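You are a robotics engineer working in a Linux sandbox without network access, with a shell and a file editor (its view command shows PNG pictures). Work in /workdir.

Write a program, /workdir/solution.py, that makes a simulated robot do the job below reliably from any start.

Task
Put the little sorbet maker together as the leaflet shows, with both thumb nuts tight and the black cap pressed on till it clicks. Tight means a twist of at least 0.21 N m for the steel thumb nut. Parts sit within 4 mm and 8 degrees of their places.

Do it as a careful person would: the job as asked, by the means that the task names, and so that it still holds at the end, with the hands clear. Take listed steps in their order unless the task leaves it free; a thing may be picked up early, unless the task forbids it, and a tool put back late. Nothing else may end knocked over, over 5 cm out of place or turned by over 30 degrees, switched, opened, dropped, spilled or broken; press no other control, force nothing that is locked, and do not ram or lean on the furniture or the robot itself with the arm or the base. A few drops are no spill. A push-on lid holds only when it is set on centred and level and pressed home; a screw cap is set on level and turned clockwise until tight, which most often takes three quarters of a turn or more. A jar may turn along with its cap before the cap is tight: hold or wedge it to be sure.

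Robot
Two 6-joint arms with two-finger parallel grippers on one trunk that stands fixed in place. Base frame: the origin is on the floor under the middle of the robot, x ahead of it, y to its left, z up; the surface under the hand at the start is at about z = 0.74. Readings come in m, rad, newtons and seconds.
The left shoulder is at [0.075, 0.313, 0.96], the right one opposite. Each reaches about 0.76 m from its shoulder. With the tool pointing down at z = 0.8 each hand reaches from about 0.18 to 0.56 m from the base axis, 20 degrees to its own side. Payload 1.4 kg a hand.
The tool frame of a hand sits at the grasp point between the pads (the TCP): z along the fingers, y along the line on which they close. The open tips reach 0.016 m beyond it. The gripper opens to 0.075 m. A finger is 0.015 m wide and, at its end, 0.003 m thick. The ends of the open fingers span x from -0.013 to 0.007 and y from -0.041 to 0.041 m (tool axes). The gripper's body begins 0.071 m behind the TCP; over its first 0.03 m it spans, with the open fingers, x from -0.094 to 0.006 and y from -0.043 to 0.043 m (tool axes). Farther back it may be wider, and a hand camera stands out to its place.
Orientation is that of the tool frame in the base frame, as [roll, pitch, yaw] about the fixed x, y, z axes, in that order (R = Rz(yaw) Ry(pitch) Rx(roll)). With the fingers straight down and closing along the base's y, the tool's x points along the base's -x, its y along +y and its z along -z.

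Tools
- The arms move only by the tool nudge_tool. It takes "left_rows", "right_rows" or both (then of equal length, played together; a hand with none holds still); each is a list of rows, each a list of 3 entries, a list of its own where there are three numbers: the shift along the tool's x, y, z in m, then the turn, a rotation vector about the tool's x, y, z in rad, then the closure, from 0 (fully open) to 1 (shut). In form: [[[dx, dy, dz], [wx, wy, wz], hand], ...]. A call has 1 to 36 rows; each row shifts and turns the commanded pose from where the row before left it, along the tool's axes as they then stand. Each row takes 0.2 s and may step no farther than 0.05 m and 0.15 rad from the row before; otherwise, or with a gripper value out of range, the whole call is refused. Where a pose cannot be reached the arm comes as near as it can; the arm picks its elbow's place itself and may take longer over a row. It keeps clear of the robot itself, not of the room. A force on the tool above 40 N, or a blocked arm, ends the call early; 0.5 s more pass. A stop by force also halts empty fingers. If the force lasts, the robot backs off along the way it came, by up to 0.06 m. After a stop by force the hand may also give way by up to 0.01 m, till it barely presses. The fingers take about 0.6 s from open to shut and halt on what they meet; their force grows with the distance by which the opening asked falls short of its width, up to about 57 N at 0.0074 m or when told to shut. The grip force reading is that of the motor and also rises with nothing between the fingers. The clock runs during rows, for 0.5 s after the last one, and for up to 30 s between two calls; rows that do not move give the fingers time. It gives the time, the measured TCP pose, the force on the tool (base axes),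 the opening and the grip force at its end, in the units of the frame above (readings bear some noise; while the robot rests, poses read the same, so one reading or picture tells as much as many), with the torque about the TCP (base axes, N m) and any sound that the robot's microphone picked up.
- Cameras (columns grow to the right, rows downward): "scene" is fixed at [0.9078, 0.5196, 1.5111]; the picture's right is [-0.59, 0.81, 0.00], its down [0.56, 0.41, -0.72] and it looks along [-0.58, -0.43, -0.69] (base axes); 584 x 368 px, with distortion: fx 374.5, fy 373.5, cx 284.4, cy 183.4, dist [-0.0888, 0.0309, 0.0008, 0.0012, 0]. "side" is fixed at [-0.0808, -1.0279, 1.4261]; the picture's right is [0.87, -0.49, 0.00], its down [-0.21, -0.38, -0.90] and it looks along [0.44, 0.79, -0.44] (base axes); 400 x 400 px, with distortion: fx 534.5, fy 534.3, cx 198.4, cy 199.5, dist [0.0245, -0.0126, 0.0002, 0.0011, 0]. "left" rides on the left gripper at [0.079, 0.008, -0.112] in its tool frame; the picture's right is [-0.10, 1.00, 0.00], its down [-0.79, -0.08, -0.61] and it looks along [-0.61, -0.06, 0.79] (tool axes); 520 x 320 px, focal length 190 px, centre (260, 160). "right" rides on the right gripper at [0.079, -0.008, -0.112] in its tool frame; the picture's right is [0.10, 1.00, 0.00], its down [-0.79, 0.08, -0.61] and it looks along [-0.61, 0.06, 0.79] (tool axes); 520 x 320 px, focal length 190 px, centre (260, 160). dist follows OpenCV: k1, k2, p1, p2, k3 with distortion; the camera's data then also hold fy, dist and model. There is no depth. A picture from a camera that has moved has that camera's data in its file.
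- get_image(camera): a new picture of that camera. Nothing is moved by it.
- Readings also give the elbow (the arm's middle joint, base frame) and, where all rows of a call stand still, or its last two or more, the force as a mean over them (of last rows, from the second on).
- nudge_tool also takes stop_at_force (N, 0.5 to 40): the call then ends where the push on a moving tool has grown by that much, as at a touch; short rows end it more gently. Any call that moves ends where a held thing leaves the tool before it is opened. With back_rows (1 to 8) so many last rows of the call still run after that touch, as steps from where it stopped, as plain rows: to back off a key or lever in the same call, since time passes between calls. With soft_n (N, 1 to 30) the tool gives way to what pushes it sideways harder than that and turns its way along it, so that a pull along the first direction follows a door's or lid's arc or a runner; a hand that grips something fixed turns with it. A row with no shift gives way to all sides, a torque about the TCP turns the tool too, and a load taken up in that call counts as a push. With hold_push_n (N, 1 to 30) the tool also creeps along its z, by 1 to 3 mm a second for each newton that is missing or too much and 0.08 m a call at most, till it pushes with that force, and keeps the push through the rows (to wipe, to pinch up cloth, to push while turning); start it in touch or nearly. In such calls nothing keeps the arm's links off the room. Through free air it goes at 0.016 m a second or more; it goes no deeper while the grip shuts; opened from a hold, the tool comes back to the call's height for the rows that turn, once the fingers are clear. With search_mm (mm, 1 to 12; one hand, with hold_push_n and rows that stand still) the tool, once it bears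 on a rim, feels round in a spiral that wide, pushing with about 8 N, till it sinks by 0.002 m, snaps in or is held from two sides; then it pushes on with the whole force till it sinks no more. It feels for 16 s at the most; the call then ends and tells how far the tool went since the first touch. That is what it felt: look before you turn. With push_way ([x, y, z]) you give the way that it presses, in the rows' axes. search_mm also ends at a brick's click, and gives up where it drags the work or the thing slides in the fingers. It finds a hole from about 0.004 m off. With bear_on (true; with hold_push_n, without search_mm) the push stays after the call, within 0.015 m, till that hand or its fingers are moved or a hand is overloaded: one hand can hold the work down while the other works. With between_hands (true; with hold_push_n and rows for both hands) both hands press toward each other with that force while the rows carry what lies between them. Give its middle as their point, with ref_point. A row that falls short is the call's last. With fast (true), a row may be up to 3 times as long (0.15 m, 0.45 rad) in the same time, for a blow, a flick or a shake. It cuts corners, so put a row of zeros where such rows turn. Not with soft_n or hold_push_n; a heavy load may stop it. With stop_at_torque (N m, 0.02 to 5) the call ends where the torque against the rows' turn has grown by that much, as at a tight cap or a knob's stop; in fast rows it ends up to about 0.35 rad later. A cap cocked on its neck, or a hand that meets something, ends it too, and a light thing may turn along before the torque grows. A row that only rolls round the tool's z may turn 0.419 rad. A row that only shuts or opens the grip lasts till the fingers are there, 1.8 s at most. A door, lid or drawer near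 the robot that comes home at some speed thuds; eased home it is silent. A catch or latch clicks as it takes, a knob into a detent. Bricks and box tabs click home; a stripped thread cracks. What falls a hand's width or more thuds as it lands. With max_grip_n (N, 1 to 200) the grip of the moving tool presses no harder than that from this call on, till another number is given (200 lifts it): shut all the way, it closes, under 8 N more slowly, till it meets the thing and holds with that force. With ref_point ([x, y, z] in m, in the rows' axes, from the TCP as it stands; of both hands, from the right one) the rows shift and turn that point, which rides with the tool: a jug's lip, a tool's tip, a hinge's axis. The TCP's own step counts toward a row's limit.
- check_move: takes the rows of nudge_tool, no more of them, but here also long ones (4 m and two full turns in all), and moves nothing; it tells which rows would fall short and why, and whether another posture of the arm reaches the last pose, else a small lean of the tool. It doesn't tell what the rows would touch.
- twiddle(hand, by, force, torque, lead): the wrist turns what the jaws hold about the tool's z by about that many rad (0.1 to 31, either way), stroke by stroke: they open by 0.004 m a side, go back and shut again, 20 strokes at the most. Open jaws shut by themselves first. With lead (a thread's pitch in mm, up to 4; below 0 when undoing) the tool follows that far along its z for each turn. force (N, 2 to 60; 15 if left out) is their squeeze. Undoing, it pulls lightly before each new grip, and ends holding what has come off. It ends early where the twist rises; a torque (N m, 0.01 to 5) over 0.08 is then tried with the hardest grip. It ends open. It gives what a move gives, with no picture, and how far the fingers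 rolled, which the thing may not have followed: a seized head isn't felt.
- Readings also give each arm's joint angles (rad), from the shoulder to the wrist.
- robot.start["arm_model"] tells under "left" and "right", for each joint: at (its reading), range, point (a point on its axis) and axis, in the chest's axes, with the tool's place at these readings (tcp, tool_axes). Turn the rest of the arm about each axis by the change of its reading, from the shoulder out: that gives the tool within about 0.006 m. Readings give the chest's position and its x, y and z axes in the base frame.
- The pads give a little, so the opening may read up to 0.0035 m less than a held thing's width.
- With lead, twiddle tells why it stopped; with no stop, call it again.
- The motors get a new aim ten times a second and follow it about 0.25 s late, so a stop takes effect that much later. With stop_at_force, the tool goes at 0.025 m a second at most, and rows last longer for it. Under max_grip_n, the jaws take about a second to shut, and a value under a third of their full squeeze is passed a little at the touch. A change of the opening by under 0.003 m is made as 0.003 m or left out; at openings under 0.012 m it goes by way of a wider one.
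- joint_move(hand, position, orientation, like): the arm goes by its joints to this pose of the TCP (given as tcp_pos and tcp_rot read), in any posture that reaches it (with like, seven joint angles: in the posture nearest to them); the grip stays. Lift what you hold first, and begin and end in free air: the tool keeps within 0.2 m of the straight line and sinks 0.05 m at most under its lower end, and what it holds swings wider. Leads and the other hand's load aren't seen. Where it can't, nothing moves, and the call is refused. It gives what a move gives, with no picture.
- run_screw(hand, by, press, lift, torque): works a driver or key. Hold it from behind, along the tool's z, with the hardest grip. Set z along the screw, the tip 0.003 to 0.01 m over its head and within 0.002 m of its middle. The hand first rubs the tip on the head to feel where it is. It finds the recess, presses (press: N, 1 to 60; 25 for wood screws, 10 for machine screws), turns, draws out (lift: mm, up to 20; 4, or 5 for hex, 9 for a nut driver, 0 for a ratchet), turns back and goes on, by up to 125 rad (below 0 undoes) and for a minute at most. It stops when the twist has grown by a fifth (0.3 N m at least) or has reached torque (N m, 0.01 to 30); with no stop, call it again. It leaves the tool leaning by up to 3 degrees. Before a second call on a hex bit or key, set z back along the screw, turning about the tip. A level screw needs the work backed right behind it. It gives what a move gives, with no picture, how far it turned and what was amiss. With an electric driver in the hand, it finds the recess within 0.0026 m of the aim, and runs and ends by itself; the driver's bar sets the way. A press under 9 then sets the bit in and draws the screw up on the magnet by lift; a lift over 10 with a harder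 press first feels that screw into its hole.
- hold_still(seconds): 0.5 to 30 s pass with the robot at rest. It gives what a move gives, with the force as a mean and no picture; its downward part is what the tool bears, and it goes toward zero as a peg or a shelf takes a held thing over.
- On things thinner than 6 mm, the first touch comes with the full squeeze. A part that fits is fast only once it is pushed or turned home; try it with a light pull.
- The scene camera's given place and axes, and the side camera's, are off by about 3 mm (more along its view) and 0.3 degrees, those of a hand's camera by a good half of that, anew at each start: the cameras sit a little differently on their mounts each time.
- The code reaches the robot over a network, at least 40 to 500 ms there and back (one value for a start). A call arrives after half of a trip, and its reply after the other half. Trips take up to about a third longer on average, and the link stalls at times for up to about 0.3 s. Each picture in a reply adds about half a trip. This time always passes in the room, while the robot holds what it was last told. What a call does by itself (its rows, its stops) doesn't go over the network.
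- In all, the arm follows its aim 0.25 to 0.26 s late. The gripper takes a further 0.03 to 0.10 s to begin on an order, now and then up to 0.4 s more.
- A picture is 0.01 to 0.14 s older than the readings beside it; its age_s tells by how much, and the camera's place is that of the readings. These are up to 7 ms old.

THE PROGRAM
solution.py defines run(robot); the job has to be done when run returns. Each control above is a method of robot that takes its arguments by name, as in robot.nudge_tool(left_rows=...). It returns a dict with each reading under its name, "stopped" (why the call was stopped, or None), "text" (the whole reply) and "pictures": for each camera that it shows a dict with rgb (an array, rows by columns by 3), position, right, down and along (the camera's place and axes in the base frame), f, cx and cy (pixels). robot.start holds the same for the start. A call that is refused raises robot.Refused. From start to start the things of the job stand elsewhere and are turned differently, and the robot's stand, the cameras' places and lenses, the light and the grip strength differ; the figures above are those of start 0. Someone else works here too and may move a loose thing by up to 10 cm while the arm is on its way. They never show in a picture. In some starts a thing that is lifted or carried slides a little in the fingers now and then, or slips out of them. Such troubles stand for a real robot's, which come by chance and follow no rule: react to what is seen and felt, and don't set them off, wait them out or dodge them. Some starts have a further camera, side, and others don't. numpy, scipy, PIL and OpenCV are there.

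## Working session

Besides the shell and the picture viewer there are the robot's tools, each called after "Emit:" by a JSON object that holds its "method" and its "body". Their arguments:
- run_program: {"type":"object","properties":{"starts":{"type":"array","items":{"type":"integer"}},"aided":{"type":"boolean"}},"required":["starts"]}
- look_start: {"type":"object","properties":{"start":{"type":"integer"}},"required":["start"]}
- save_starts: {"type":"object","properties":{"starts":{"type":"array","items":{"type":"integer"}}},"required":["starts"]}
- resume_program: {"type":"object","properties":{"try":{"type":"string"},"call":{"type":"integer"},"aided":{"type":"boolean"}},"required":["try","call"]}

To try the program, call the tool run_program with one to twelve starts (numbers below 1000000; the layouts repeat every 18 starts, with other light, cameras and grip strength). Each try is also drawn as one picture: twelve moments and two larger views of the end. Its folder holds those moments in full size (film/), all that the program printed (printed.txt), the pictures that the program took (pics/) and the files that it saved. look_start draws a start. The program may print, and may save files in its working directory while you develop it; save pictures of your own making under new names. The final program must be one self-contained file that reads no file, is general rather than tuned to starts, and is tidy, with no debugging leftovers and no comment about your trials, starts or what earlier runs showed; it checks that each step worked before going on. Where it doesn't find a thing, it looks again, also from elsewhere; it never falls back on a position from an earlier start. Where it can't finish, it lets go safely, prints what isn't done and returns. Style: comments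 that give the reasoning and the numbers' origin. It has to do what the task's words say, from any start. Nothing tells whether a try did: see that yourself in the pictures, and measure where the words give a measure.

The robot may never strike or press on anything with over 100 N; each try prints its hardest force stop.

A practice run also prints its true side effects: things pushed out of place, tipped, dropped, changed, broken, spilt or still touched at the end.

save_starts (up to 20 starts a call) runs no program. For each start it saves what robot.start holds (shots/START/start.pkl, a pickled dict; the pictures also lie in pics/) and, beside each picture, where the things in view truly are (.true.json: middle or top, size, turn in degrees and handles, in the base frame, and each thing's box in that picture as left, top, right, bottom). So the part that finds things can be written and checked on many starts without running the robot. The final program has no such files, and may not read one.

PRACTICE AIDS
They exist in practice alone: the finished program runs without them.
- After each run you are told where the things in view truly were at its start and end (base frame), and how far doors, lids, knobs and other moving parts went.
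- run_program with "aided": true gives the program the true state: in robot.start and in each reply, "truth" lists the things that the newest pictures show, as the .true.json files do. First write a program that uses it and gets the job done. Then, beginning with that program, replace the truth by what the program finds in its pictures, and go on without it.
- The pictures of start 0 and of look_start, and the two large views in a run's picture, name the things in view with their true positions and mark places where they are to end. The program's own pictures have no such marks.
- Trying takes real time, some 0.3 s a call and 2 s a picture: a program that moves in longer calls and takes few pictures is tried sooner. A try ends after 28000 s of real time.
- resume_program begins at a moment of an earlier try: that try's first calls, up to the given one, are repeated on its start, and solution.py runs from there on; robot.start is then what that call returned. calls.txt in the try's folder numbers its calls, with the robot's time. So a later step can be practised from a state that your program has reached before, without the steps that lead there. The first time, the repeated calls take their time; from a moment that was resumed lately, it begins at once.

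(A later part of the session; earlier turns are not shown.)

```bash
cd /workdir && cat src/k_job.py
```

```text
# ----------------------------------------------------------------------------
# The job.
# ----------------------------------------------------------------------------
def fmt(v, k=1e3): return np.round(np.asarray(v) * k, 1).tolist()  #dbg
def record(*args): pass  #dbg


class Step:
    """How a part goes in (lengths in mm).

    It comes to rest with its origin at x and height in the pail's frame, and has play there. On the way down it
    passes entries: what it meets, at which height of that, and the play there if it is so little that it needs care.
    """

    def __init__(self, text, shape, mass, height, play, entries, x=0, yaw=0.0):
        self.text, self.shape, self.mass, self.height, self.play = text, shape, mass, height * MM, play * MM
        self.entries = [(target, level * MM, room * MM) for target, level, room in entries]
        # It comes from 20 mm over its first entry, and over the pail's rim.
        self.top = (max(FLOOR[entries[0][0]] + entries[0][1], 145) + 20) * MM
        # All the right ways to sit; round parts and the nuts may come at any heading.
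        self.keyed, self.pinned = shape in (DASHER, BRIDGE, CRANK), shape in (NUT, CAP)
        self.seats = upright(np.array([x, 0, height]) * MM, yaw) @ symmetries(PAIL if self.keyed else CAN)
        # The points of the part that have to be in line, in its own frame.
        self.probes = np.array([[x, 0, 0] for x in ((-STUD_X, STUD_X) if shape is BRIDGE else (0,))]) * MM


# A nut drops till its foot is at THREAD and then sinks by PITCH a turn, down to the bridge (mm).
THREAD, PITCH, BRIDGE_TOP = 191.5, 1.25, 184
# The leaflet's order. The masses are from how far the arm sags, the plays from the shapes.
FLOOR = {PAIL: 0, CAN: 14, DASHER: 18, CRANK: BRIDGE_TOP}
STEPS = [Step("the can in the pail's ring", CAN, 0.28, 14, 1.3, [(PAIL, 30, 1.3)]),
         Step("the dasher in the can", DASHER, 0.15, 18, 5, [(CAN, 135, 0)]),
         Step("the lid on the can", LID, 0.16, 142, 2.5,
              [(DASHER, 189, 0), (DASHER, 178, 0), (DASHER, 158, 0), (CAN, 135, 1.5)]),
         Step("the bridge on the studs", BRIDGE, 0.42, 172, 0.9,
              [(DASHER, 196, 0), (DASHER, 185, 0), (PAIL, STUD_TOP, 0.9), (DASHER, 165, 0)]),
         Step("the first nut tight", NUT, 0.05, THREAD, 0.2, [(PAIL, STUD_TOP, 0.6)], x=STUD_X),
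         Step("the second nut tight", NUT, 0.05, THREAD, 0.2, [(PAIL, STUD_TOP, 0.6)], x=-STUD_X),
         Step("the crank on the shaft", CRANK, 0.1, BRIDGE_TOP, 2.5, [(DASHER, 196, 1.0), (DASHER, 185, 0)], yaw=90 * DEG),
         Step("the cap pressed on", CAP, 0.01, 205, 2.5, [(CRANK, 30, 0.8)])]
HOVER = 4.5 * MM
DETOUR = 1000       # the cost of setting a part down on its way
HUB = 9 * MM        # the crank sags on its square, so only the middle of its hub tells where the shaft is


class Fitting:
    """A held part on its way to its seat."""

    def __init__(self, scene, move, step):
        self.scene, self.arm, self.step, self.pail = scene, move.arm, step, scene.part(PAIL)
        self.seat = min(step.seats, key=lambda seat: norm(difference(self.pail.pose @ seat, move.goal)))

    def at(self, shape, height):
        """The part's pose when its origin is at this height of the pail or of a thing in it."""
        target, pivot = self.scene.part(shape), HUB if shape is CRANK else height
        pose = self.pail.pose @ self.seat
        pose[:3, 3] = apply(target.pose, np.r_[self.seat[:2, 3], pivot]) + (height - pivot) * EZ
        if self.step.shape is CRANK:
            pose = pose @ spin(2, wrap(heading(target.pose) - heading(pose), 90 * DEG))
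        return pose

    def hand(self, shape, height):
        return self.at(shape, height) @ inv(self.arm.grip)

    def above(self, shape, height):
        """How far the part's highest probe is above that."""
        probes = self.step.probes
        return (apply(self.arm.pose @ self.arm.grip, probes) - apply(self.at(shape, height), probes))[:, 2].max()

    def trim(self, shape, height, tolerance):
        """Set the wrist so that the shoulder alone will lower the probes onto an entry.

        A joint that moves stops anywhere within some mrad, but one at rest stays put. So only the joints that
        have to are moved, again and again till the readings agree.
        """
        arm, probes = self.arm, self.step.probes
        joints, wanted = np.arange(3, 4 + len(probes)), apply(self.at(shape, height), probes)
        for _ in range(9):
            now = apply(arm.pose @ arm.grip, probes)
            J = np.array([jacobian(arm.frames, point)[:3] for point in now])
            over, lever = (now - wanted)[:, 2], J[:, 2, 1].mean()
            miss = (now - J[..., 1] * over.mean() / lever - wanted)[:, :2]
            print('    trim', fmt(miss), fmt(over))  #dbg
            levers = J[:, :2, joints].reshape(-1, len(joints))
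            change = np.zeros(6)
            change[joints] = np.linalg.lstsq(levers, -miss.ravel(), rcond=None)[0]
            change[joints] *= np.abs(change[joints]) * np.abs(levers).max(0) > 0.4 * tolerance
            if norm(miss).max() < tolerance or not change.any():
                return
            change = np.clip(change, -0.04, 0.04)
            run_up = np.sign(change) * np.maximum(np.abs(change), 0.016)
            # The part must not come to lie on the entry meanwhile.
            lowest = (over + J[:, 2] @ change).min()
            change[1] = (HOVER - lowest) / lever * (lowest < 0.002)
            arm.freeze()
            arm.run([arm.goal + change - run_up * share for share in (1, 1, 0.7, 0.4, 0.15, 0)])
            arm.bias += 0.2 * np.clip(arm.goal - arm.q, -0.01, 0.01) * (run_up != 0)

    def dip(self, shape, height):
        """Lower the part past an entry by the shoulder alone, which is about level with it; tells if it went in."""
        arm = self.arm
        arm.freeze()
        for drop in (self.above(shape, height) + 0.006, 0.004):
            turn = -drop / jacobian(arm.frames, (arm.pose @ arm.grip)[:3, 3])[2, 1]
            arm.run(np.linspace(arm.goal, arm.goal + turn * np.eye(6)[1], 5)[1:])
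            print('  dip', shape.name, fmt(height), fmt(apply(arm.pose @ arm.grip, self.step.probes) - apply(self.at(shape, height), self.step.probes)), fmt(arm.force, 1))  #dbg
            # Friction holds a free part back by up to 3 mm; one that is stuck stays about level with the entry.
            if not -0.004 < self.above(shape, height) < -0.001:
                break
        return self.above(shape, height) < -0.0035

    def sink(self, shape, height):
        """Lower the part straight past an entry; tells if it went in."""
        for depth in (0.006, 0.009):
            self.arm.run(self.arm.straight(self.hand(shape, height - depth), 0.004))
            print('  sink', shape.name, fmt(height), fmt(self.above(shape, height)))  #dbg
            if not -0.004 < self.above(shape, height) < -0.001:
                break
        return self.above(shape, height) < -0.0035

    def rub(self, shape, height):
        """Rub the part on an entry in a widening spiral, so that it drops in where it is nearly in line."""
        arm = self.arm
        # The arm gives 5 mm a newton sideways, so the part's own spiral is some millimetres narrower.
        rows = np.arange(1, 61)
        radius = np.interp(rows, [0, 6, 54, 60], [0, 0.002, 0.008, 0])
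        twist = (0.12 if self.step.shape is CRANK else 0.02) * np.sin(0.47 * rows) * np.minimum(radius / 0.004, 1)
        circles = shift(radius[:, None] * np.c_[np.cos(0.8 * rows), np.sin(0.8 * rows), 0 * rows])
        path = arm.reach(circles @ self.at(shape, height) @ spin(2, twist) @ inv(arm.grip))
        arm.run(path, np.outer(np.interp(rows, [0, 3, 57, 60], [0, 2.5, 2.5, 0]), -EZ))
        print('  rubbed', fmt(difference(arm.pose @ arm.grip, self.at(shape, height))))  #dbg

    def feel_for(self, shape, height):
        self.rub(shape, height)
        return self.sink(shape, height)

    def on_pin(self):
        """Whether a nut or the cap is on its pin; if not, it follows a tug from side to side, which is 14 mm long."""
        arm, places = self.arm, []
        arm.freeze()
        T = shift(0, 0, 1.5 * MM) @ arm.target
        for side in (1, -1, 0):
            arm.run(arm.straight(T @ shift(0, 0.007 * side, 0), 0.004))
            places.append((inv(T) @ arm.pose @ arm.grip)[1, 3])
        print('  tug', fmt(places), fmt(self.above(PAIL, self.step.height)))  #dbg
        return places[0] - places[1] < 0.008

    def lower(self):
        """Lower the part, which is past all entries, onto its seat; tells if it got there."""
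        height = self.step.height
        if self.step.pinned and not self.on_pin():
            return False
        self.arm.run(self.arm.straight(self.hand(PAIL, height - 0.003), 0.004))
        print('  seat', fmt(difference(self.arm.pose @ self.arm.grip, self.at(PAIL, height))), fmt(self.arm.force, 1))  #dbg
        return self.above(PAIL, height) < 0.003


class Strokes:
    """A hand round a nut on its stud. Angles count clockwise from the start of the hand's sweep."""
    GRIP = 32       # N; the nut then slips at 0.7 N m, just before the pail would turn

    def __init__(self, move):
        self.move, self.arm, self.nut = move, move.arm, move.body
        self.hold = shift(-self.nut.position) @ self.nut.pose @ move.hand
        self.flats = move.sweep / 2 + np.arctan2(move.hand[1, 1], move.hand[0, 1])    # where the pads lie on flats
        self.offset = np.zeros(3)       # makes up for where the hand comes to rest between strokes
        self.loose = [0.12]             # torque readings while the nut runs freely; they are mostly the joints' friction

    @property
    def angle(self):
        return self.move.sweep / 2 - heading(self.arm.pose @ inv(self.hold))

    @property
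    def to_go(self):
        """How many turns the nut is still above the bridge."""
        return (self.nut.expected[2, 3] / MM - BRIDGE_TOP) / PITCH

    def hand(self, angle):
        return shift(self.nut.position + self.offset) @ spin(2, self.move.sweep / 2 - angle) @ self.hold

    def arc(self, end, pace):
        return self.arm.reach(self.hand(np.linspace(self.angle, end, 2 + int(abs(end - self.angle) / pace))))

    def regrip(self):
        """Open the fingers, turn back and close them on the first flats."""
        arm, start = self.arm, max((self.flats + 20 * DEG) % FLAT - 20 * DEG, 0)
        back = self.arc(start, 0.14)
        stopped = arm.play_rows(arm.finger_rows(self.move.opening) + arm.rows([*back, back[-1]]) + arm.finger_rows(0),
                                max_grip_n=self.GRIP)
        miss = difference(self.hand(start), arm.pose)[:3] - self.offset
        print('   regrip', round(start / DEG), round(self.angle / DEG), fmt(miss), fmt(self.offset), arm.opening)  #dbg
        if stopped or not 0.022 < arm.opening < 0.031:
            self.nut.lost = True
            raise Trouble(f"the fingers closed to {arm.opening / MM:.0f} mm on a nut")
        # Along the closing line it is the nut that centres the hand.
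        self.offset = np.clip(self.offset + 0.5 * (miss - miss @ arm.pose[:3, 1] * arm.pose[:3, 1]), -0.005, 0.005)
        if arm.opening < ON_FLATS:
            self.flats = self.angle

    def turn(self, path, push=0.0, **options):
        """Turn the nut along a path and keep count of it; tells if the twist stopped the hand."""
        start, stopped = self.angle, self.arm.follow(path, push, **options)
        turned = self.angle - start
        change = upright([0, 0, -PITCH * MM * min(turned / (2 * np.pi), self.to_go)], -turned)
        self.flats, self.nut.pose, self.nut.expected = self.flats + turned, self.nut.pose @ change, self.nut.expected @ change
        print('   turn', round(start / DEG), round(self.angle / DEG), 'to go %.2f' % self.to_go, 'off', fmt(difference(self.arm.pose, self.hand(self.angle))[:3] + self.offset), 'tq', fmt(self.arm.torque), 'open', self.arm.opening, self.arm.reply[self.arm.side + '_grasp_force'])  #dbg
        if stopped and "torque" not in stopped or self.arm.opening < 0.022:
            raise Trouble(f"the hand has come off a nut ({stopped})")
        return bool(stopped)

    def stroke(self):
        """One stroke; tells if the twist grew. In the first turn the nut is pressed on its thread with 2 N."""
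        path = self.arc(stroke_within(self.move.sweep), 0.11 if self.to_go > 1.2 else 0.06)
        first = self.to_go > (THREAD - BRIDGE_TOP) / PITCH - 0.9
        push = np.minimum(np.minimum(range(len(path)), range(len(path))[::-1]), 2) * first
        if self.turn(path, np.outer(push, -EZ), stop_at_torque=0.4 if first else 0.2):
            return True
        self.loose.append(self.arm.torque[2])
        return False

    def tighten(self):
        """Twist on by 2 degrees, or some 0.07 N m, at a time; tells if the nut is tight.

        The readings scatter by 0.1 N m, so they have to show well over the 0.21 N m that is asked.
        """
        twists = []
        for end in np.arange(self.angle, self.move.sweep, 2 * DEG)[1:17]:
            self.turn(self.arm.reach(self.hand(end - np.array([1, 0]) * DEG)))
            twists.append(self.arm.torque[2] - np.median(self.loose))
            if twists[-1] > 0.42 or sum(twists[-4:]) > 4 * 0.3:
                return True
            if len(twists) >= 6 and max(twists[-2:]) < 0.08:
                break
        return False

    def run(self):
        """Run the nut down and tighten it. It takes about 6 turns."""
        for _ in range(int((self.to_go + 3) * 2 * np.pi / stroke_within(self.move.sweep)) + 3):
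            self.regrip()
            if self.stroke():
                if self.angle > self.move.sweep - 24 * DEG:
                    self.regrip()
                if self.tighten():
                    return
        raise Trouble("a nut does not get tight")


class Job(Scene):
    def __init__(self, robot):
        super().__init__(robot)
        self.seated = {}    # for each step, the part that is in its place

    # ---- Taking and leaving parts ----
    def arrive(self, arm, T, up):
        """Come down on T from up above it."""
        path = arm.reach(line(shift(up) @ T, T, norm(up) / 4.5))
        # Joints that the way down hardly moves get a run-up of their own, or friction would leave them anywhere.
        travel = path[-1] - path[0]
        way = np.where(np.abs(travel) > 0.004, np.sign(travel), np.where(arm.way < 0, -1, 1))
        path -= np.outer(np.linspace(1, 0, len(path)), way * np.maximum(0.016 - np.abs(travel), 0))
        path[-1] = arm.solve(T, way)
        back = np.linspace(arm.goal, path[0], 2 + int(np.abs(path[0] - arm.goal).max() / 0.04))[1:]
        arm.run([*back, path[0], *path[1:-1], (path[-2] + 3 * path[-1]) / 4, path[-1]])
        print('   arrive', fmt(difference(arm.pose, T)), fmt(arm.q - arm.goal), fmt(arm.bias))  #dbg
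        arm.learn()

    def reach_for(self, move):
        """Bring the fingers to a part, looking twice on the way that it is still there."""
< truncated lines 270-414 >
...elf.watch(arm), arm.held
        tool = views[0].tool
        # A small part's lean hardly shows, so it is taken to change less.
        slid = self.measure(views, body, tool @ arm.first_grip, 0.012 if body.shape in (NUT, CAP, LID) else 0.02,
                            tool @ slides(body.shape) @ arm.grip)
        arm.grip = inv(tool) @ body.pose
        if slid is not None:
            arm.first_grip = inv(tool) @ slid

    def check_seat(self, fitting, body):
        """See that a part that was let go sits right."""
        step, views = fitting.step, self.watch(fitting.arm)
        x, y, yaw = grid([step.play + MM] * 2 + [0.005 * (body.shape.folds > 0)], 0.5 * MM).T
        guesses = shift(np.c_[x, y, 0 * x]) @ fitting.at(PAIL, step.height) @ spin(2, yaw * (30 if step.keyed else 100))
        self.measure(views, body, body.pose, 0.04, guesses)
        body.lost = body.score < 0.35
        if body.lost or not self.adopt(body, step):
            body.lost = body.score < 0.5 or step.pinned
            raise Trouble(f"the {body.shape.name} does not sit right")

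    def adopt(self, body, step):
        """Tells if a part is in its seat; if so, it is from now on fitted as riding on the pail."""
        rest = inv(self.part(PAIL).pose) @ body.pose
        miss = min((difference(rest, seat) for seat in step.seats), key=lambda miss: norm(miss[3:]))
        off, lean = norm(miss[:2]), norm(miss[3:] * [1, 1, step.keyed])
        print('  adopt?', fmt(miss)) if off < 0.03 else 0  #dbg
        # What is round a pin cannot be off it, however it seems to sit. Another part that has caught on
        # something is 7 mm high at the least; the crank sags by 4 degrees.
        if not (off < 0.008 and -0.011 < miss[2] < 0.0045 and lean < 25 * DEG if step.pinned
                else off < step.play + 0.003 and abs(miss[2]) < 0.0035 and lean < 7.5 * DEG):
            return False
        position = step.seats[0, :3, 3] + np.r_[miss[:2], 0] * min(1, step.play / off)
        if body.shape is NUT and miss[2] < -0.003:      # it has been screwed on already
            position[2] = max(rest[2, 3], BRIDGE_TOP * MM)
        body.expected = make_pose(position, rest[:3, :3]) if body.shape is CRANK else upright(position, heading(rest))
        lean = 0.015 if body.shape is CRANK else 0.002
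        body.base, body.spread = self.part(PAIL), [0.3 * MM + 0.25 * step.play] * 2 + [0.4 * MM, lean, lean, 0.02]
        body.pose, self.seated[step] = body.base.pose @ body.expected, body
        self.assembled.append(body)
        # What goes over the dasher's shaft pulls it to within a millimetre of its own middle.
        if body.shape in (LID, BRIDGE, CRANK):
            dasher = self.part(DASHER)
            dasher.expected = upright(np.r_[apply(body.expected, HUB * EZ)[:2], FLOOR[DASHER] * MM], heading(dasher.expected))
            dasher.spread = [0.7 * MM] * 2 + dasher.spread[2:]
        return True

    # ---- Fitting a part ----
    def enter(self, fitting, shape, height, play):
        """Bring the held part past one entry; tells if that worked."""
        arm = fitting.arm
        if fitting.above(shape, height) > 0.025:
            arm.run(arm.straight(fitting.hand(shape, height + HOVER + 0.012)))
        if not play:
            if fitting.step.entries[0][:2] == (shape, height):
                self.arrive(arm, fitting.hand(shape, height + HOVER), 0.012 * EZ)
            return fitting.sink(shape, height) or fitting.feel_for(shape, height)
        for _ in range(2):
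            self.arrive(arm, fitting.hand(shape, height + HOVER), 0.012 * EZ)
            self.measure_held(arm)
            fitting.trim(shape, height, 0.5 * play)
            if fitting.dip(shape, height) or fitting.feel_for(shape, height):
                return True
        return False

    def seat(self, fitting):
        """Bring the held part through all entries onto its seat; tells if that worked."""
        if not all(self.enter(fitting, *entry) for entry in fitting.step.entries):
            return False
        if fitting.lower():
            return True
        # It may only seem to be high, having slid in the fingers; or it may need a wiggle.
        self.measure_held(fitting.arm)
        if fitting.above(PAIL, fitting.step.height) > 0.003:
            fitting.rub(PAIL, fitting.step.height)
        return fitting.lower()

    def place(self, move, step):
        """Carry the held part over its place, lower it into it, let go and check it."""
        arm, fitting = move.arm, Fitting(self, move, step)
        self.park(self.other(arm))
        self.approach(arm, arm.reach(fitting.hand(PAIL, step.top)), fitting.pail)
        self.go(arm, arm.reach(fitting.hand(PAIL, step.top)))
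        arm.resync()
        for _ in range(2):
            self.bring_observer(fitting)
            self.measure_held(arm)
            if self.seat(fitting):
                return self.check_seat(fitting, self.release(arm, move.width + SLACK))
            self.lift(arm, fitting.hand(PAIL, step.top))
        raise Trouble(f"the {step.shape.name} does not go in")

    def screw(self, nut):
        """Run a nut down its stud and tighten it."""
        move = plan_strokes(self.arms, self.full_room, nut, nut.base.pose @ shift(*nut.expected[:2, 3], BRIDGE_TOP * MM))
        if not move.arm:
            raise DeadEnd("neither hand can turn a nut")
        self.reach_for(move)
        arm, strokes = move.arm, Strokes(move)
        strokes.run()
        arm.freeze()
        arm.play_rows(arm.rows([arm.goal] * 2) + arm.finger_rows(move.opening))
        middle = strokes.hand(move.sweep / 2)
        arm.run([*strokes.arc(move.sweep / 2, 0.14), *arm.reach(line(middle, shift(0, 0, hover_height(nut, middle)) @ middle))])
        if strokes.to_go > 2.5:
            nut.lost = True
            raise Trouble("a nut is tight before it is down")
        nut.expected[2, 3] = BRIDGE_TOP * MM

    def snapped(self):
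        return any(word in sound for arm in self.arms for sound in arm.sounds for word in ("snap", "click"))

    def press(self, cap):
        """Push the cap down with shut fingers, harder and harder, till it snaps on."""
        move = plan_press(self.arms, self.full_room, cap)
        if not move.arm:
            raise DeadEnd("neither hand can press on the cap")
        self.reach_for(move)
        arm, force = move.arm, 0
        arm.run(arm.straight(shift(0, 0, -0.006) @ arm.target, 0.002))
        arm.freeze()
        arm.load, touch = np.r_[fingertip(arm.pose), 0], arm.pose
        print('  touch', fmt(apply(arm.pose, arm.load[:3]) - apply(cap.pose, CAP.high * EZ)), move.bend, move.push)  #dbg
        # The arm's flex shifts the readings by 0.4 mm a newton; more than that is a slip.
        while (force < HARDEST_PRESS and arm.force[2] < 35 and not self.snapped()
               and norm(difference(arm.pose, touch)[:3]) < (6 + 0.45 * force) * MM):
            arm.run([arm.goal] * 4, np.outer(force + np.arange(1, 5), move.push))
            force += 4
            print('  press', force, fmt(difference(arm.pose, touch)), fmt(arm.force, 1))  #dbg
        arm.run([arm.goal] * 6, np.outer(force * np.linspace(0.8, 0, 6), move.push))
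        arm.run(arm.straight(shift(0, 0, LIFT) @ touch))
        if not self.snapped():
            cap.lost = True
            raise Trouble("the cap has not clicked")

    # ---- Choosing what to do next ----
    def lift_for(self, body, step):
        """How far a part has to be lifted; one that has caught in the pail must go back past all entries."""
        x, y, z = apply(inv(self.part(PAIL).pose), body.position)
        return max(LIFT, step.top - z) if np.hypot(x, y) < 0.075 or z > 0.1 else LIFT

    def move_to(self, body, step, goals, rise=LIFT):
        return plan_move(self.arms, self.full_room, body, self.lift_for(body, step), goals, rise)

    def spots(self, body, lean, count):
        return itertools.islice(free_spots(body.shape, lean, self.part(BENCH), self.but(body)), count)

    def stops(self, body, turning):
        """Lists of poses in which to set a part down on its way: standing, or still lying but turned."""
        if not turning:
            yield from self.spots(body, standing(body.shape), 8)
        elif tilt(body.pose) > 10 * DEG:
            # The hand can stand a part up if that tips its top away from the shoulder.
            for poses in self.spots(body, make_pose(np.zeros(3), body.pose[:3, :3]), 6):
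                shoulder = min(SHOULDER.values(), key=lambda shoulder: norm(shoulder - poses[0, :3, 3]))
                toward = unit(poses[:, :2, 2]) @ unit((shoulder - poses[0, :3, 3])[:2]) > np.cos(20 * DEG)
                if toward.any():
                    yield poses[toward]

    def first_move(self, body, step, detours):
        """The first move of a way to the seat with up to so many stops on the table."""
        best = self.move_to(body, step, self.part(PAIL).pose @ step.seats, step.top - step.height)
        for count in range(0 if best.arm else detours):
            for poses in self.stops(body, turning=count > 0):
                move, pose = self.move_to(body, step, poses), body.pose
                if move.arm:
                    body.pose = move.goal
                    useful, body.pose = self.first_move(body, step, count).arm, pose
                    if useful:
                        return dataclasses.replace(move, cost=move.cost + DETOUR)
        return best

    def move_held(self, arm, goals, rise):
        """The best move to one of the goals with the hold that the arm has."""
        opening, hand = arm.opening + SLACK, inv(arm.grip)
        costs = setting_costs(self.full_room(arm, opening, [arm.held]), hand[None], goals, rise)[0]
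        return Move(costs.min(), arm, arm.held, arm.opening, opening, hand, goals[costs.argmin()]) if costs.min() < np.inf else Move()

    def move_aside(self, arm):
        """A move that puts the held part on the table."""
        moves = (self.move_held(arm, poses, LIFT) for poses in self.spots(arm.held, standing(arm.held.shape), 30))
        return next((move for move in moves if move.arm), Move())

    def find_lost(self, step):
        """Look for the lost things that are in the way or are needed now."""
        for body in self.but(*(arm.held for arm in self.arms)):
            if body.lost and body.shape in TALL:
                self.locate(body)
        if step in self.seated and self.seated[step].lost:
            body = self.seated.pop(step)
            self.assembled.remove(body)
            body.base = None
        bodies = [body for body in self.things if body.shape is step.shape and body not in self.assembled]
        for body in bodies:
            # A nut that may be on its stud has to be found even if the other one is at hand.
            if body.lost and (all(each.lost for each in bodies) or body.position[2] > TABLE + 0.1):
                self.locate(body)
        return [body for body in bodies if not body.lost]

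    def advance(self, step, keep_hold):
        """Make one move toward the end of a step; tells if that is reached."""
        bodies = self.find_lost(step)
        for arm in self.arms:
            if arm.held:
                onward = self.move_held(arm, self.part(PAIL).pose @ step.seats, step.top - step.height)
                aside = Move() if keep_hold and onward.arm else self.move_aside(arm)
                if not (aside.arm or onward.arm):
                    raise DeadEnd(f"there is no room to set the {step.shape.name} down")
                self.set_down(aside) if aside.arm else self.place(onward, step)
                return False
        if step in self.seated or any(self.adopt(body, step) for body in bodies):
            if step.shape is NUT:
                self.screw(self.seated[step])
            if step.shape is CAP and not self.snapped():
                self.press(self.seated[step])
            return True
        move = min((self.first_move(body, step, 0) for body in bodies), key=lambda move: move.cost)
        if not move.arm:
            move = min((self.first_move(body, step, 2) for body in bodies), key=lambda move: move.cost)
        if not move.arm:
            raise DeadEnd(f"no way was found to take the {step.shape.name}")
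        self.take(move, step)
        self.place(move, step) if move.cost < DETOUR else self.set_down(move)
        return False

    def back_off(self):
        """After a trouble: open empty fingers, and raise the hands straight up out of the work."""
        for arm in self.arms:
            if arm.held and arm.opening < EMPTY:
                arm.held.pose = arm.pose @ arm.grip
                arm.held.lost, arm.held, arm.load = True, None, NO_LOAD
            arm.freeze()
            if not arm.held and arm.closure > 0.9:
                arm.play_rows(arm.rows([arm.goal]) + arm.finger_rows(arm.opening + SLACK))
            room = self.room(arm)
            lowest = apply(arm.pose, room.hand[:, :3])[:, 2].min()
            path = arm.solve(line(arm.target, shift(0, 0, max(self.ceiling() + 0.01 - lowest, 0)) @ arm.target), arm.play)
            arm.follow(list(itertools.takewhile(lambda q: joint_room(q) > 0.02 and room.gap(q)[0] > -0.01, path)))

    def do(self, step):
        """Work at a step till it is done; after a trouble, go on from how things then are."""
        keep_hold, reason = False, f"the {step.shape.name} cannot be held right"
        for arm in self.arms:
            arm.sounds.clear()
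        for _ in range(14):
            try:
                if self.advance(step, keep_hold):
                    return
            except Trouble as trouble:
                print("Trouble:", trouble, 't', max(a.reply['t'] for a in self.arms))  #dbg
                # If only the pail has moved, the hold on the part is as good as before.
                reason, keep_hold = trouble, self.part(PAIL).lost
                self.back_off()
        raise DeadEnd(reason)

    def finish(self):
        """Leave the work with the hands empty and clear of it."""
        for arm in sorted(self.arms, key=lambda arm: arm.held is None):
            with contextlib.suppress(Trouble, self.robot.Refused):
                if arm.held and (move := self.move_aside(arm)).arm:
                    self.set_down(move)
            with contextlib.suppress(Trouble, self.robot.Refused):
                self.park(arm)


def run(robot):
    robot = Recorder(robot)  #dbg
    job, undone = Job(robot), list(STEPS)
    try:
        job.survey()
        checkpoint(job, 'survey')  #dbg
        while undone:
            job.do(undone[0])
            checkpoint(job, f'{8 - len(undone)}{undone[0].shape.name}')  #dbg
            undone.pop(0)
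    except (Trouble, DeadEnd, robot.Refused) as reason:
        print(f"Stopped, as {reason}. Not done: {'; '.join(step.text for step in undone)}.")
    except Exception: print(_tb.format_exc())  #dbg
    if job.things:
        job.finish()
    final(job)  #dbg
```

```bash
cd /workdir && sed -n 262,420p src/k_job.py
```

```text
        path[-1] = arm.solve(T, way)
        back = np.linspace(arm.goal, path[0], 2 + int(np.abs(path[0] - arm.goal).max() / 0.04))[1:]
        arm.run([*back, path[0], *path[1:-1], (path[-2] + 3 * path[-1]) / 4, path[-1]])
        print('   arrive', fmt(difference(arm.pose, T)), fmt(arm.q - arm.goal), fmt(arm.bias))  #dbg
        arm.learn()

    def reach_for(self, move):
        """Bring the fingers to a part, looking twice on the way that it is still there."""
        arm, body = move.arm, move.body
        print(body.shape.name, arm.side, round(move.cost, 1), 'width', fmt(move.width), 'pitch', round(np.arccos(-(body.pose @ move.hand)[2, 2]) / DEG), move.goal is not None and round(np.arccos(-(move.goal @ move.hand)[2, 2]) / DEG), 'sweep', round(move.sweep / DEG), 't', max(a.reply['t'] for a in self.arms))  #dbg
        self.park(self.other(arm))
        arm.closure, arm.opening = 1 - move.opening / FULL_OPENING, max(arm.opening, move.opening)
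        up, height = way_in(body.pose @ move.hand), hover_height(body, body.pose @ move.hand)

        def hand(over):
            return shift(up * over) @ body.pose @ move.hand

        far = self.approach(arm, arm.reach(hand(height)), body.base or body)
        self.go(arm, arm.reach(hand(height)))
        arm.resync()
        near, far.spread = self.look(arm), 2.5 * VIEW_SPREAD
        self.sighted([near], body.base or body)
        self.sighted([far, near], body)
        for _ in range(3):
            self.arrive(arm, hand(height - 0.016), up * 0.02)
            if norm(difference(arm.pose, arm.target)[:3]) < max(0.3 * (move.opening - move.width) - MM, 2 * MM):
                break
        arm.run(arm.straight(hand(0), 0.006))
        miss = difference(hand(0), arm.pose)[:3]
        if norm(miss) > 1.5 * MM:
            arm.run(arm.straight(shift(np.clip(0.7 * miss, -0.003, 0.003)) @ arm.target, 0.001))
        print('  at pick', fmt(miss), fmt(difference(arm.pose, hand(0))))  #dbg

    def take(self, move, step):
        """Close the fingers on a part and lift it."""
        arm, body = move.arm, move.body
        self.reach_for(move)
        arm.play_rows(arm.finger_rows(0), max_grip_n=200)
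        off = difference(inv(arm.pose) @ body.pose @ move.hand, np.eye(4))
        print('  closed', fmt(off), arm.opening, arm.reply[arm.side + '_grasp_force'])  #dbg
        if not max(move.width - 0.006, EMPTY) < arm.opening < move.width + 0.004:
            body.lost = True
            raise Trouble(f"the fingers closed to {arm.opening / MM:.0f} mm on the {body.shape.name}")
        # The pads centre and square the part, so only what the hand is off along them remains.
        grip = moved(np.eye(4), off * [1, 0, 1, 0, 1, 0]) @ inv(move.hand)
        if body.shape is NUT:
            grip = grip @ spin(2, wrap(np.arctan2(grip[1, 1], grip[1, 0]) + FLAT / 2 * (arm.opening > ON_FLATS), FLAT))
        arm.held, arm.grip, arm.first_grip = body, grip, grip
        arm.load = np.r_[apply(grip, body.shape.middle), step.mass]
        self.lift(arm, shift(0, 0, self.lift_for(body, step)) @ arm.target)

    def lift(self, arm, T):
        """Raise the hand straight to T; a part that does not come along with some newtons is let go."""
        arm.run(arm.straight(T, 0.006))
        print('  lifted', fmt(difference(arm.pose, T)), arm.opening, fmt(arm.force, 1))  #dbg
        if arm.pose[2, 3] < T[2, 3] - 0.012:
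            body = self.release(arm, arm.opening + SLACK)
            body.lost = True
            raise Trouble(f"the {body.shape.name} is stuck")

    def release(self, arm, opening):
        """Let go of the held part and raise the fingers clear of it; returns the part."""
        body = arm.held
        body.pose = arm.pose @ arm.grip
        arm.held, arm.load = None, NO_LOAD
        arm.freeze()
        arm.play_rows(arm.rows([arm.goal]) + arm.finger_rows(opening))
        T = arm.target
        arm.run(arm.straight(shift(way_in(T) * hover_height(body, T)) @ T, 0.008))
        return body

    def set_down(self, move):
        """Put the held part on the table."""
        arm, body = move.arm, move.body
        print('  set down', fmt(move.goal[:3, 3]), round(heading(move.goal) / DEG), round(tilt(move.goal) / DEG))  #dbg
        self.park(self.other(arm))
        self.travel(arm, arm.reach(shift(0, 0, LIFT) @ move.goal @ inv(arm.grip)))
        arm.run(arm.straight(shift(0, 0, -0.003) @ move.goal @ inv(arm.grip), 0.004))
        self.release(arm, move.opening)
        body.pose = move.goal
        self.sighted([self.look(arm)], body)

    # ---- Measuring a part against the pail, with both hands' cameras ----
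    def loosen(self, body, expected, spread):
        """The bodies for a fit: body, the pail about where it is, and its contents where they sit in it."""
        pail = self.part(PAIL)
        pail.expected, pail.spread = upright(pail.position, heading(pail.pose)), [0.002] * 3 + [0.003, 0.003, 0.01]
        body.expected, body.spread = expected, spread
        return [body, *self.assembled]

    def bring_observer(self, fitting):
        """Put the other hand's camera where it best tells how the held part lies to what it has to meet."""
        arm, step, observer = fitting.arm, fitting.step, self.other(fitting.arm)
        shape, height, _ = max(step.entries, key=lambda entry: entry[2])
        postures = [arm.reach(fitting.hand(*place)) for place in ((shape, height + HOVER), (PAIL, step.top), (PAIL, step.height))]
        others = self.but(arm.held, *self.assembled)
        own, hand = self.imagine(arm, postures[0]), arm_as_body(arm)
        own.blockers, hand.pose = [], own.tool
        bodies = self.loosen(Body(step.shape, own.tool @ arm.grip), own.tool @ arm.grip, [0.003] * 3 + [0.04] * 3)
        # How the probes shift against the target when the cameras and the bodies move; height matters less.
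        probes, target = apply(bodies[0].pose, step.probes), bodies.index(self.part(shape))
        J = np.zeros((len(probes), 2 + len(bodies), 3, 6))
        for k, sign in ((0, 1), (target, -1)):
            J[:, 2 + k] = [sign * carried(probe - bodies[k].position)[:3] * [[1], [1], [0.4]] for probe in probes]
        J = J.swapaxes(1, 2).reshape(3 * len(probes), -1)
        centre, room = probes.mean(0), self.room(observer, postures=[arm.q, *postures])
        options = [view for view in self.lookouts(observer, centre, room, 140, 0.45)
                   if unit(view.camera[:3, 3] - centre)[2] > 0.15][:60]
        if not options:
            raise Trouble(f"the {observer.side} hand finds no place to watch from")
        options[0].spread = LOOSE_VIEW
        known = prior_equations([own, options[0]], bodies, np.zeros((2, 6)))[0]
        index = np.r_[0:6, 12:len(known)]
        known[np.ix_(index, index)] += 0.03 * edge_equations([own], bodies, others, 1)[0]

        def doubt(view):
            view.blockers, H = [hand], known.copy()
            H[6:, 6:] += 0.03 * edge_equations([view], bodies, others, 1)[0]
            return np.trace(J @ np.linalg.solve(H, J.T))

        best = min(options, key=doubt)
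        print('  observer options', len(options), best.q.round(2), fmt(best.camera[:3, 3] - centre), fmt(np.sqrt(doubt(best) / len(probes))))  #dbg
        self.travel(observer, best.q)

    def watch(self, arm):
        """Pictures of the pail from both hands; the working hand's camera sets the frame."""
        own = self.look(arm)
        self.sighted([own], self.part(PAIL))
        side = self.look(self.other(arm))
        register(side, self.assembled, self.but(*self.assembled))
        side.spread = 2 * VIEW_SPREAD
        return [own, side]

    def measure(self, views, body, expected, lean, guesses):
        """Fit a part together with the pail and its contents; returns the guess that fits clearly better, if any."""
        pail, others = self.part(PAIL), self.but(body, *self.assembled)
        better = reconsider(views, body, guesses, self.assembled + others)
        if better is not None:
            body.pose = expected = better
        views[1].spread = LOOSE_VIEW
        bodies = self.loosen(body, expected, [0.002] * 3 + [lean] * 3)
        old = [b.pose for b in bodies]  #dbg
        cameras = fit(views, bodies, others, trust=0.1)
        for b, o in zip(bodies, old): print('  measured', b.shape.name, fmt(difference(b.pose, o)), round(b.score, 2), round(b.seen), fmt(difference(inv(pail.pose) @ b.pose, np.eye(4))) if b is not pail else (fmt(b.position), fmt(tilt(b.pose)), fmt(views[1].rest)), 'SWITCHED' * (b is body and better is not None)) if b.seen > 10 else 0  #dbg
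        record(views, bodies, others, cameras)  #dbg
        if pail.score < 0.38:
            pail.lost = True
            raise Trouble("the pail is not where it was")
        return better

    def measure_held(self, arm):
        """See how the part sits in the fingers, in which it may have slid."""
        views, body = self.watch(arm), arm.held
        tool = views[0].tool
        # A small part's lean hardly shows, so it is taken to change less.
        slid = self.measure(views, body, tool @ arm.first_grip, 0.012 if body.shape in (NUT, CAP, LID) else 0.02,
                            tool @ slides(body.shape) @ arm.grip)
        arm.grip = inv(tool) @ body.pose
        if slid is not None:
```

```bash
cd /workdir && cat src/a_math.py src/b_kin.py src/c_arm.py
```

```text
import contextlib
import copy
import dataclasses
import functools
import itertools

import cv2
import numpy as np
from scipy import sparse
from scipy.ndimage import maximum_filter1d
from scipy.sparse.csgraph import connected_components
from scipy.spatial import ConvexHull
from scipy.spatial.transform import Rotation

# ----------------------------------------------------------------------------
# Geometry helpers. A pose is a 4x4 matrix; most helpers also take stacks.
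# ----------------------------------------------------------------------------
EX, EY, EZ = np.eye(3)
DEG = np.pi / 180
MM = 0.001


def unit(v):
    return v / np.maximum(np.linalg.norm(v, axis=-1, keepdims=True), 1e-12)


def norm(v):
    return np.linalg.norm(v, axis=-1)


def wrap(angle, period=2 * np.pi):
    return (angle + period / 2) % period - period / 2


def shift(*xyz):
    """Pose that shifts by a vector, or by x, y, z."""
    v = np.asarray(xyz[0] if len(xyz) == 1 else xyz, float)
    T = np.broadcast_to(np.eye(4), v.shape[:-1] + (4, 4)).copy()
    T[..., :3, 3] = v
    return T


def spin(axis, angle):
    """Pose that turns about the coordinate axis 0, 1 or 2."""
    angle = np.asarray(angle, float)
    T = np.broadcast_to(np.eye(4), angle.shape + (4, 4)).copy()
    i, j = (axis + 1) % 3, (axis + 2) % 3
    T[..., i, i] = T[..., j, j] = np.cos(angle)
    T[..., j, i] = np.sin(angle)
    T[..., i, j] = -np.sin(angle)
    return T


def make_pose(position, R):
    T = shift(position)
    T[..., :3, :3] = R
    return T


def inv(T):
    R = np.swapaxes(T[..., :3, :3], -1, -2)
    return make_pose(-(R @ T[..., :3, 3:])[..., 0], R)


def apply(T, points):
    return points @ np.swapaxes(T[..., :3, :3], -1, -2) + (T[..., None, :3, 3] if T.ndim > 2 else T[:3, 3])


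def moved(T, step):
    """T shifted by step[:3] and turned about its own origin by step[3:] (base axes)."""
    return make_pose(T[:3, 3] + step[:3], Rotation.from_rotvec(step[3:]).as_matrix() @ T[:3, :3])


def difference(A, B):
    """The step for which moved(B, step) is A."""
    return np.r_[A[:3, 3] - B[:3, 3], Rotation.from_matrix(A[:3, :3] @ B[:3, :3].T).as_rotvec()]


def carried(lever):
    """How a step of a pose shifts and turns another that is fixed to it, lever away (6x6)."""
    return np.block([[np.eye(3), np.cross(np.eye(3), lever).T], [np.zeros((3, 3)), np.eye(3)]])


def heading(T):
    """Turn about the vertical of a pose that stands about upright."""
    return np.arctan2(T[1, 0] - T[0, 1], T[0, 0] + T[1, 1])


def tilt(T):
    return np.arccos(np.clip(T[2, 2], -1, 1))


def upright(position, yaw=0.0):
    return shift(position) @ spin(2, yaw)


def line(A, B, step=0.01, turn=0.05):
    """Poses on the straight way from A (left out) to B."""
    d = difference(B, A)
    n = max(1, int(np.ceil(max(norm(d[:3]) / step, norm(d[3:]) / turn))))
    return np.array([moved(A, d * i / n) for i in range(1, n + 1)])


def grid(reach, step):
    """Points round zero, as far as reach (one number for each axis) and step apart."""
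    axes = [np.arange(-(r // step), r // step + 1) * step for r in np.asarray(reach) + 1e-9]
    return np.stack(np.meshgrid(*axes), -1).reshape(-1, len(axes))


class Trouble(Exception):
    """A step did not work; the text says what was seen or felt."""


class DeadEnd(Exception):
    """As Trouble, where trying again would not help."""


# ----------------------------------------------------------------------------
# Kinematics. Lengths and ranges are those of robot.start["arm_model"]. Both
# arms use the same joint signs here: swing, shoulder, elbow, wrist pitch, wrist
# yaw and roll, all zero with the upper arm upright and the tool pointing ahead.
# ----------------------------------------------------------------------------
SHOULDER = {"left": np.array([0.06, 0.3, 0.96]), "right": np.array([0.06, -0.3, 0.96])}
LINKS = np.array([[0, 0, 0], [0.02, 0, 0], [0, 0, 0.264], [0.245, 0, 0.06], [0.074, 0, 0], [0, 0, 0]])
JOINT_AXES = [2, 1, 1, 1, 2, 0]
FLANGE_TO_TCP = shift(0.1663, 0, -0.044) @ spin(1, np.pi / 2)
# The elbow's lower end is where the arm is almost straight, not its stop.
Q_MIN = np.array([-2.0, -1.53, -1.15, -1.535, -1.535, -2.059])
Q_MAX = np.array([2.0, 2.05, 1.48, 1.535, 1.535, 2.059])
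# Rough masses of the links after the shoulder (kg), only to shape the sag.
LINK_MASS = np.array([1.47, 0.98, 0.47, 0.40, 0.70])
GRAVITY = -9.81 * EZ
NO_LOAD = np.zeros(4)       # a load is its centre in the tool frame and its mass


def joint_frames(side, q):
    """The frames after each joint and, last, the TCP's: shape (..., 7, 4, 4)."""
    T, frames = shift(SHOULDER[side]), []
    for j in range(6):
        T = T @ shift(LINKS[j]) @ spin(JOINT_AXES[j], q[..., j])
        frames.append(T)
    return np.stack(frames + [T @ FLANGE_TO_TCP], -3)


def forward(side, q):
    return joint_frames(side, q)[..., 6, :, :]


def jacobian(frames, point):
    """Shift of a point on the hand and turn of the hand for each joint (6x6)."""
    axes = frames[range(6), :3, JOINT_AXES]
    return np.vstack([np.cross(axes, point - frames[:6, :3, 3]).T, axes.T])


def inverse(side, T):
    """Joint angles with the elbow up; NaN where the pose is too far away."""
    F = T @ inv(FLANGE_TO_TCP)
    wrist = F[..., :3, 3] - SHOULDER[side]
    swing = np.arctan2(wrist[..., 1], wrist[..., 0])
    R = spin(2, -swing) @ F
    pitch = wrap(np.arctan2(-R[..., 2, 0], R[..., 0, 0]) - 1.2) + 1.2
    yaw = np.arcsin(np.clip(R[..., 1, 0], -1, 1))
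    roll = np.arctan2(-R[..., 1, 2], R[..., 1, 1])
    x = np.hypot(wrist[..., 0], wrist[..., 1]) - LINKS[1, 0] - LINKS[4, 0] * np.cos(pitch)
    z = wrist[..., 2] + LINKS[4, 0] * np.sin(pitch)
    upper, fore = LINKS[2, 2], norm(LINKS[3])
    with np.errstate(invalid="ignore"):
        bend = np.arccos((x * x + z * z - upper ** 2 - fore ** 2) / (2 * upper * fore))
    shoulder = np.arctan2(x, z) - np.arctan2(fore * np.sin(bend), upper + fore * np.cos(bend))
    elbow = bend - np.arctan2(LINKS[3, 0], LINKS[3, 2])
    return np.stack([swing, shoulder, elbow, pitch - shoulder - elbow, yaw, roll], -1)


def joint_room(q):
    """Distance to the nearest joint limit (rad); below zero out of reach."""
    return np.nan_to_num(np.minimum(q - Q_MIN, Q_MAX - q), nan=-1).min(-1)


def gravity_torque(frames):
    """Torque of the links' weight on each joint."""
    origins = frames[..., :3, 3]
    hand = apply(frames[..., 6, :, :], np.array([[-0.04, 0, -0.09]]))
    centres = np.concatenate([(origins[..., 1:5, :] + origins[..., 2:6, :]) / 2, hand], -2)
    torques = []
    for j, first in enumerate([0, 0, 1, 2, 3, 4]):
        moment = LINK_MASS[first:] @ (centres[..., first:, :] - origins[..., j, None, :])
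        torques.append((frames[..., j, :3, JOINT_AXES[j]] * np.cross(moment, GRAVITY)).sum(-1))
    return np.stack(torques, -1)


# ----------------------------------------------------------------------------
# One arm: its readings, its calibration and the rows that move it.
# ----------------------------------------------------------------------------
# How far a moving joint trails its command, and half the play of its gear
# (rad); both measured by moving single joints to and fro under the camera.
FRICTION_LAG = np.array([5.0, 10.0, 10.0, 8.0, 7.5, 5.0]) * 1e-3
GEAR_PLAY = np.array([2.8, 0.65, 0.3, 0.2, 0.8, 0.8]) * 1e-3
# The joints' springiness (N m/rad), from how far they sag under the parts' weights.
STIFFNESS = np.array([80, 80, 80, 10, 10, 10])
# Half the play that the arm's own weight takes up, and the torque (N m) that it needs for that.
WEIGHT_PLAY = np.array([0, 5.0, 0, 2.0, 1.6, 0]) * 1e-3
PLAY_TORQUE = np.array([1, 0.3, 1, 0.08, 0.08, 1])
# Unknowns of the calibration: joint offsets, sag per N m, the place of the arm's foot and that of the camera
# on its mount. Their expected values and spreads are from fits to some thousand pictures in all postures.
OFFSET, SAG, FOOT, MOUNT = (slice(6 * i, 6 * i + 6) for i in range(4))
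ERROR_MEAN = np.r_[[0, 0, -1, 0, 0, 0], [0, 0.8, 1.05, 4.2, 10.5, 45], [3, 0, -1, 0, -17, 0], [0] * 6] * 1e-3
ERROR_SPREAD = np.r_[[7, 7, 7, 45, 25, 50], [0.001, 0.15, 0.4, 0.5, 1, 10], [11, 3, 3, 3, 6, 3],
                     [1.6, 1.6, 1.6, 2, 2, 6]] * 1e-3
FULL_OPENING = 0.075
EMPTY = 2.5 * MM    # the fingers close farther than this only on nothing; on the can's round wall they read 4 mm


def camera_pose(picture):
    u, _, vt = np.linalg.svd(np.array([picture[axis] for axis in ("right", "down", "along")]).T)
    return make_pose(picture["position"], u @ vt)


def camera_mount(side):
    """The hand camera's pose in the tool frame, as the readings have it."""
    sign = 1 if side == "left" else -1
    R = Rotation.from_euler("xyz", [-37.77, 0, 90 + sign * 5.6], degrees=True).as_matrix()
    return make_pose([0.079, sign * 0.0077, -0.1124], R)


class Arm:
    def __init__(self, robot, side):
        self.robot, self.side = robot, side
        self.errors = ERROR_MEAN.copy()
        self.way = np.zeros(6)      # each joint's last direction of travel, -1 to 1
        self.play = np.zeros(6)     # where each gear stands in its play, -1 to 1
        self.bias = np.zeros(6)     # command less reading, apart from friction
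        self.skew = np.zeros(6)     # the camera's reading less the tool's, which is constant in the base frame
        self.closure, self.load = 0.0, NO_LOAD
        self.held = self.grip = None    # the body in the fingers, and its pose in the tool frame
        self.first_grip = None          # that pose as it was when they closed, or after the body slid in them
        self.sounds = []
        self.read(robot.start)
        self.aim = forward(side, self.q)    # the commanded pose, which no reading tells
        self.goal = self.q.copy()           # the joint angles that the command should give

    def read(self, reply):
        side = self.side
        R = Rotation.from_euler("xyz", reply[side + "_tcp_rot"]).as_matrix()
        self.q = inverse(side, make_pose(reply[side + "_tcp_pos"], R))
        self.opening = reply[side + "_opening"]
        self.force = np.array(reply[side + "_ft_force"])
        self.torque = np.array(reply[side + "_ft_torque"])
        self.sounds.append(str(reply.get("heard")))
        self.reply = reply
        extra = [l for l in reply.get('text', '').split('\n') if l and not l.startswith(('t:', 'left', 'right', 'chest'))]  #dbg
        if reply is not self.robot.start and (extra or reply['stopped']): print('   >>', reply['t'], reply['stopped'], extra, [k for k in reply if not k.startswith(('left', 'right', 'chest', 'stopped', 'text', 't', 'pictures', 'real'))])  #dbg

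    def angles(self, camera):
        """The joint readings that go with a reading of the camera's pose, which is less noisy than the tool's."""
        return inverse(self.side, moved(camera, -self.skew) @ inv(camera_mount(self.side)))

    def true_frames(self, q, play):
        """Joint frames with the calibration's corrections applied."""
        e = self.errors
        torque = gravity_torque(joint_frames(self.side, q))
        frames = joint_frames(self.side, q + e[OFFSET] + e[SAG] * torque - GEAR_PLAY * play
                              + WEIGHT_PLAY * np.tanh(torque / PLAY_TORQUE))
        foot = shift(SHOULDER[self.side])
        return moved(foot, e[FOOT]) @ inv(foot) @ frames

    def mount(self):
        return moved(camera_mount(self.side), self.errors[MOUNT])

    @property
    def frames(self):
        return self.true_frames(self.q, self.play)

    @property
    def pose(self):
        """Where the TCP truly is."""
        return self.frames[6]

    @property
    def target(self):
        """Where the TCP was last sent."""
        return self.true_frames(self.goal, self.play)[6]

    def solve(self, T, play=0.0):
        """The joint readings at which the TCP truly is at T; NaN out of reach."""
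        q = inverse(self.side, T)
        for _ in range(3):
            q = inverse(self.side, forward(self.side, q) @ inv(self.true_frames(q, play)[..., 6, :, :]) @ T)
        return q

    def reach(self, T):
        """As solve, for poses that the arm has to reach."""
        q = self.solve(T, self.play)
        if not joint_room(q).min() > 0:
            raise Trouble(f"the {self.side} arm cannot reach where it has to go")
        return q

    def command(self, q, push=0.0):
        """The pose to ask for, so that the joints come to rest at q and push with this force at the load's centre."""
        frames = self.true_frames(q, 0.0)
        # The robot makes up for the weight of its links, but not for what the hand holds.
        torque = (push - self.load[3] * GRAVITY) @ jacobian(frames, apply(frames[6], self.load[:3]))[:3]
        return forward(self.side, np.clip(q + self.bias + FRICTION_LAG * self.way + torque / STIFFNESS, Q_MIN, Q_MAX))

    def rows(self, path, push=0.0):
        """Rows that lead the joints through path."""
        rows = []
        for q, pushing in zip(path, np.broadcast_to(push, (len(path), 3))):
            change = q - self.goal
            self.way = np.clip(self.way + change / 0.003, -1, 1)
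            self.play = np.clip(self.play + change / GEAR_PLAY, -1, 1)
            self.goal = q
            for aim in line(self.aim, self.command(q, pushing), 0.048, 0.145):
                # The robot rounds the rows; rounded here already, they add up to a known pose.
                step = difference(inv(self.aim) @ aim, np.eye(4))
                step = np.r_[step[:3].round(4), step[3:].round(3)]
                rows.append([step[:3].tolist(), step[3:].tolist(), float(self.closure)])
                self.aim = self.aim @ moved(np.eye(4), step)
        return rows

    def finger_rows(self, opening):
        """A row that only moves the fingers; it lasts till they are there."""
        self.closure = float(np.clip(1 - opening / FULL_OPENING, 0, 1))
        return [[[0.0] * 3, [0.0] * 3, self.closure]]

    def play_rows(self, rows, **options):
        """Returns why the rows were stopped early, if they were."""
        for first in range(0, len(rows), 36):
            self.read(self.robot.nudge_tool(**{self.side + "_rows": rows[first:first + 36]}, **options))
            if stopped := self.reply["stopped"]:
                self.relax()
                return stopped
        # Friction and light touches keep a joint off its goal by some hundredths of a radian at most.
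        if np.abs(self.goal - self.q).max() > 0.15:
            self.relax()
            return "held back"
        return "emptied" if self.held and self.opening < EMPTY else None

    def follow(self, path, push=0.0, **options):
        """Play a joint path, 0.2 s a point."""
        return self.play_rows(self.rows(path, push), **options)

    def run(self, path, push=0.0):
        """Play a joint path on which nothing should stop the arm."""
        if stopped := self.follow(path, push):
            raise Trouble(f"the {self.side} arm was {stopped}")

    def relax(self):
        """Command the hand to where it is; after a stop the robot has changed the command in a way of its own."""
        self.freeze()
        self.aim = self.command(self.goal)
        self.resync()

    def learn(self):
        """In free air, take a little of what the joints still miss into the next commands; most of it is chance."""
        self.bias += 0.1 * np.clip(self.goal - self.q, -0.015, 0.015)

    def resync(self):
        """Make sure of the commanded pose: unlike the rows, joint_move takes it as a whole."""
        angles = Rotation.from_matrix(self.aim[:3, :3]).as_euler("xyz")
        with contextlib.suppress(self.robot.Refused):
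            self.read(self.robot.joint_move(hand=self.side, position=self.aim[:3, 3].tolist(),
                                            orientation=angles.tolist(), like=self.reply[self.side + "_joint angles"]))

    def glide(self, corners, pace=0.13):
        """Straight joint moves from corner to corner, each begun and ended gently."""
        path = [self.goal]
        for q in corners:
            n = int(np.ceil(np.abs(q - path[-1]).max() / pace)) + 3
            speeds = np.minimum(np.minimum(np.arange(n) + 0.7, np.arange(n)[::-1] + 0.3) / 2.5, 1)
            path += list(path[-1] + np.outer(np.cumsum(speeds) / speeds.sum(), q - path[-1]))
        return self.follow(path[1:])

    def freeze(self):
        """Command the joints to where they are, so that friction holds those that are not moved next."""
        self.goal, self.way = self.q.copy(), np.zeros(6)

    def straight(self, T, step=0.008):
        """The joint path on which the TCP goes straight from its target to T."""
        return self.reach(line(self.target, T, step, 6 * step))
```

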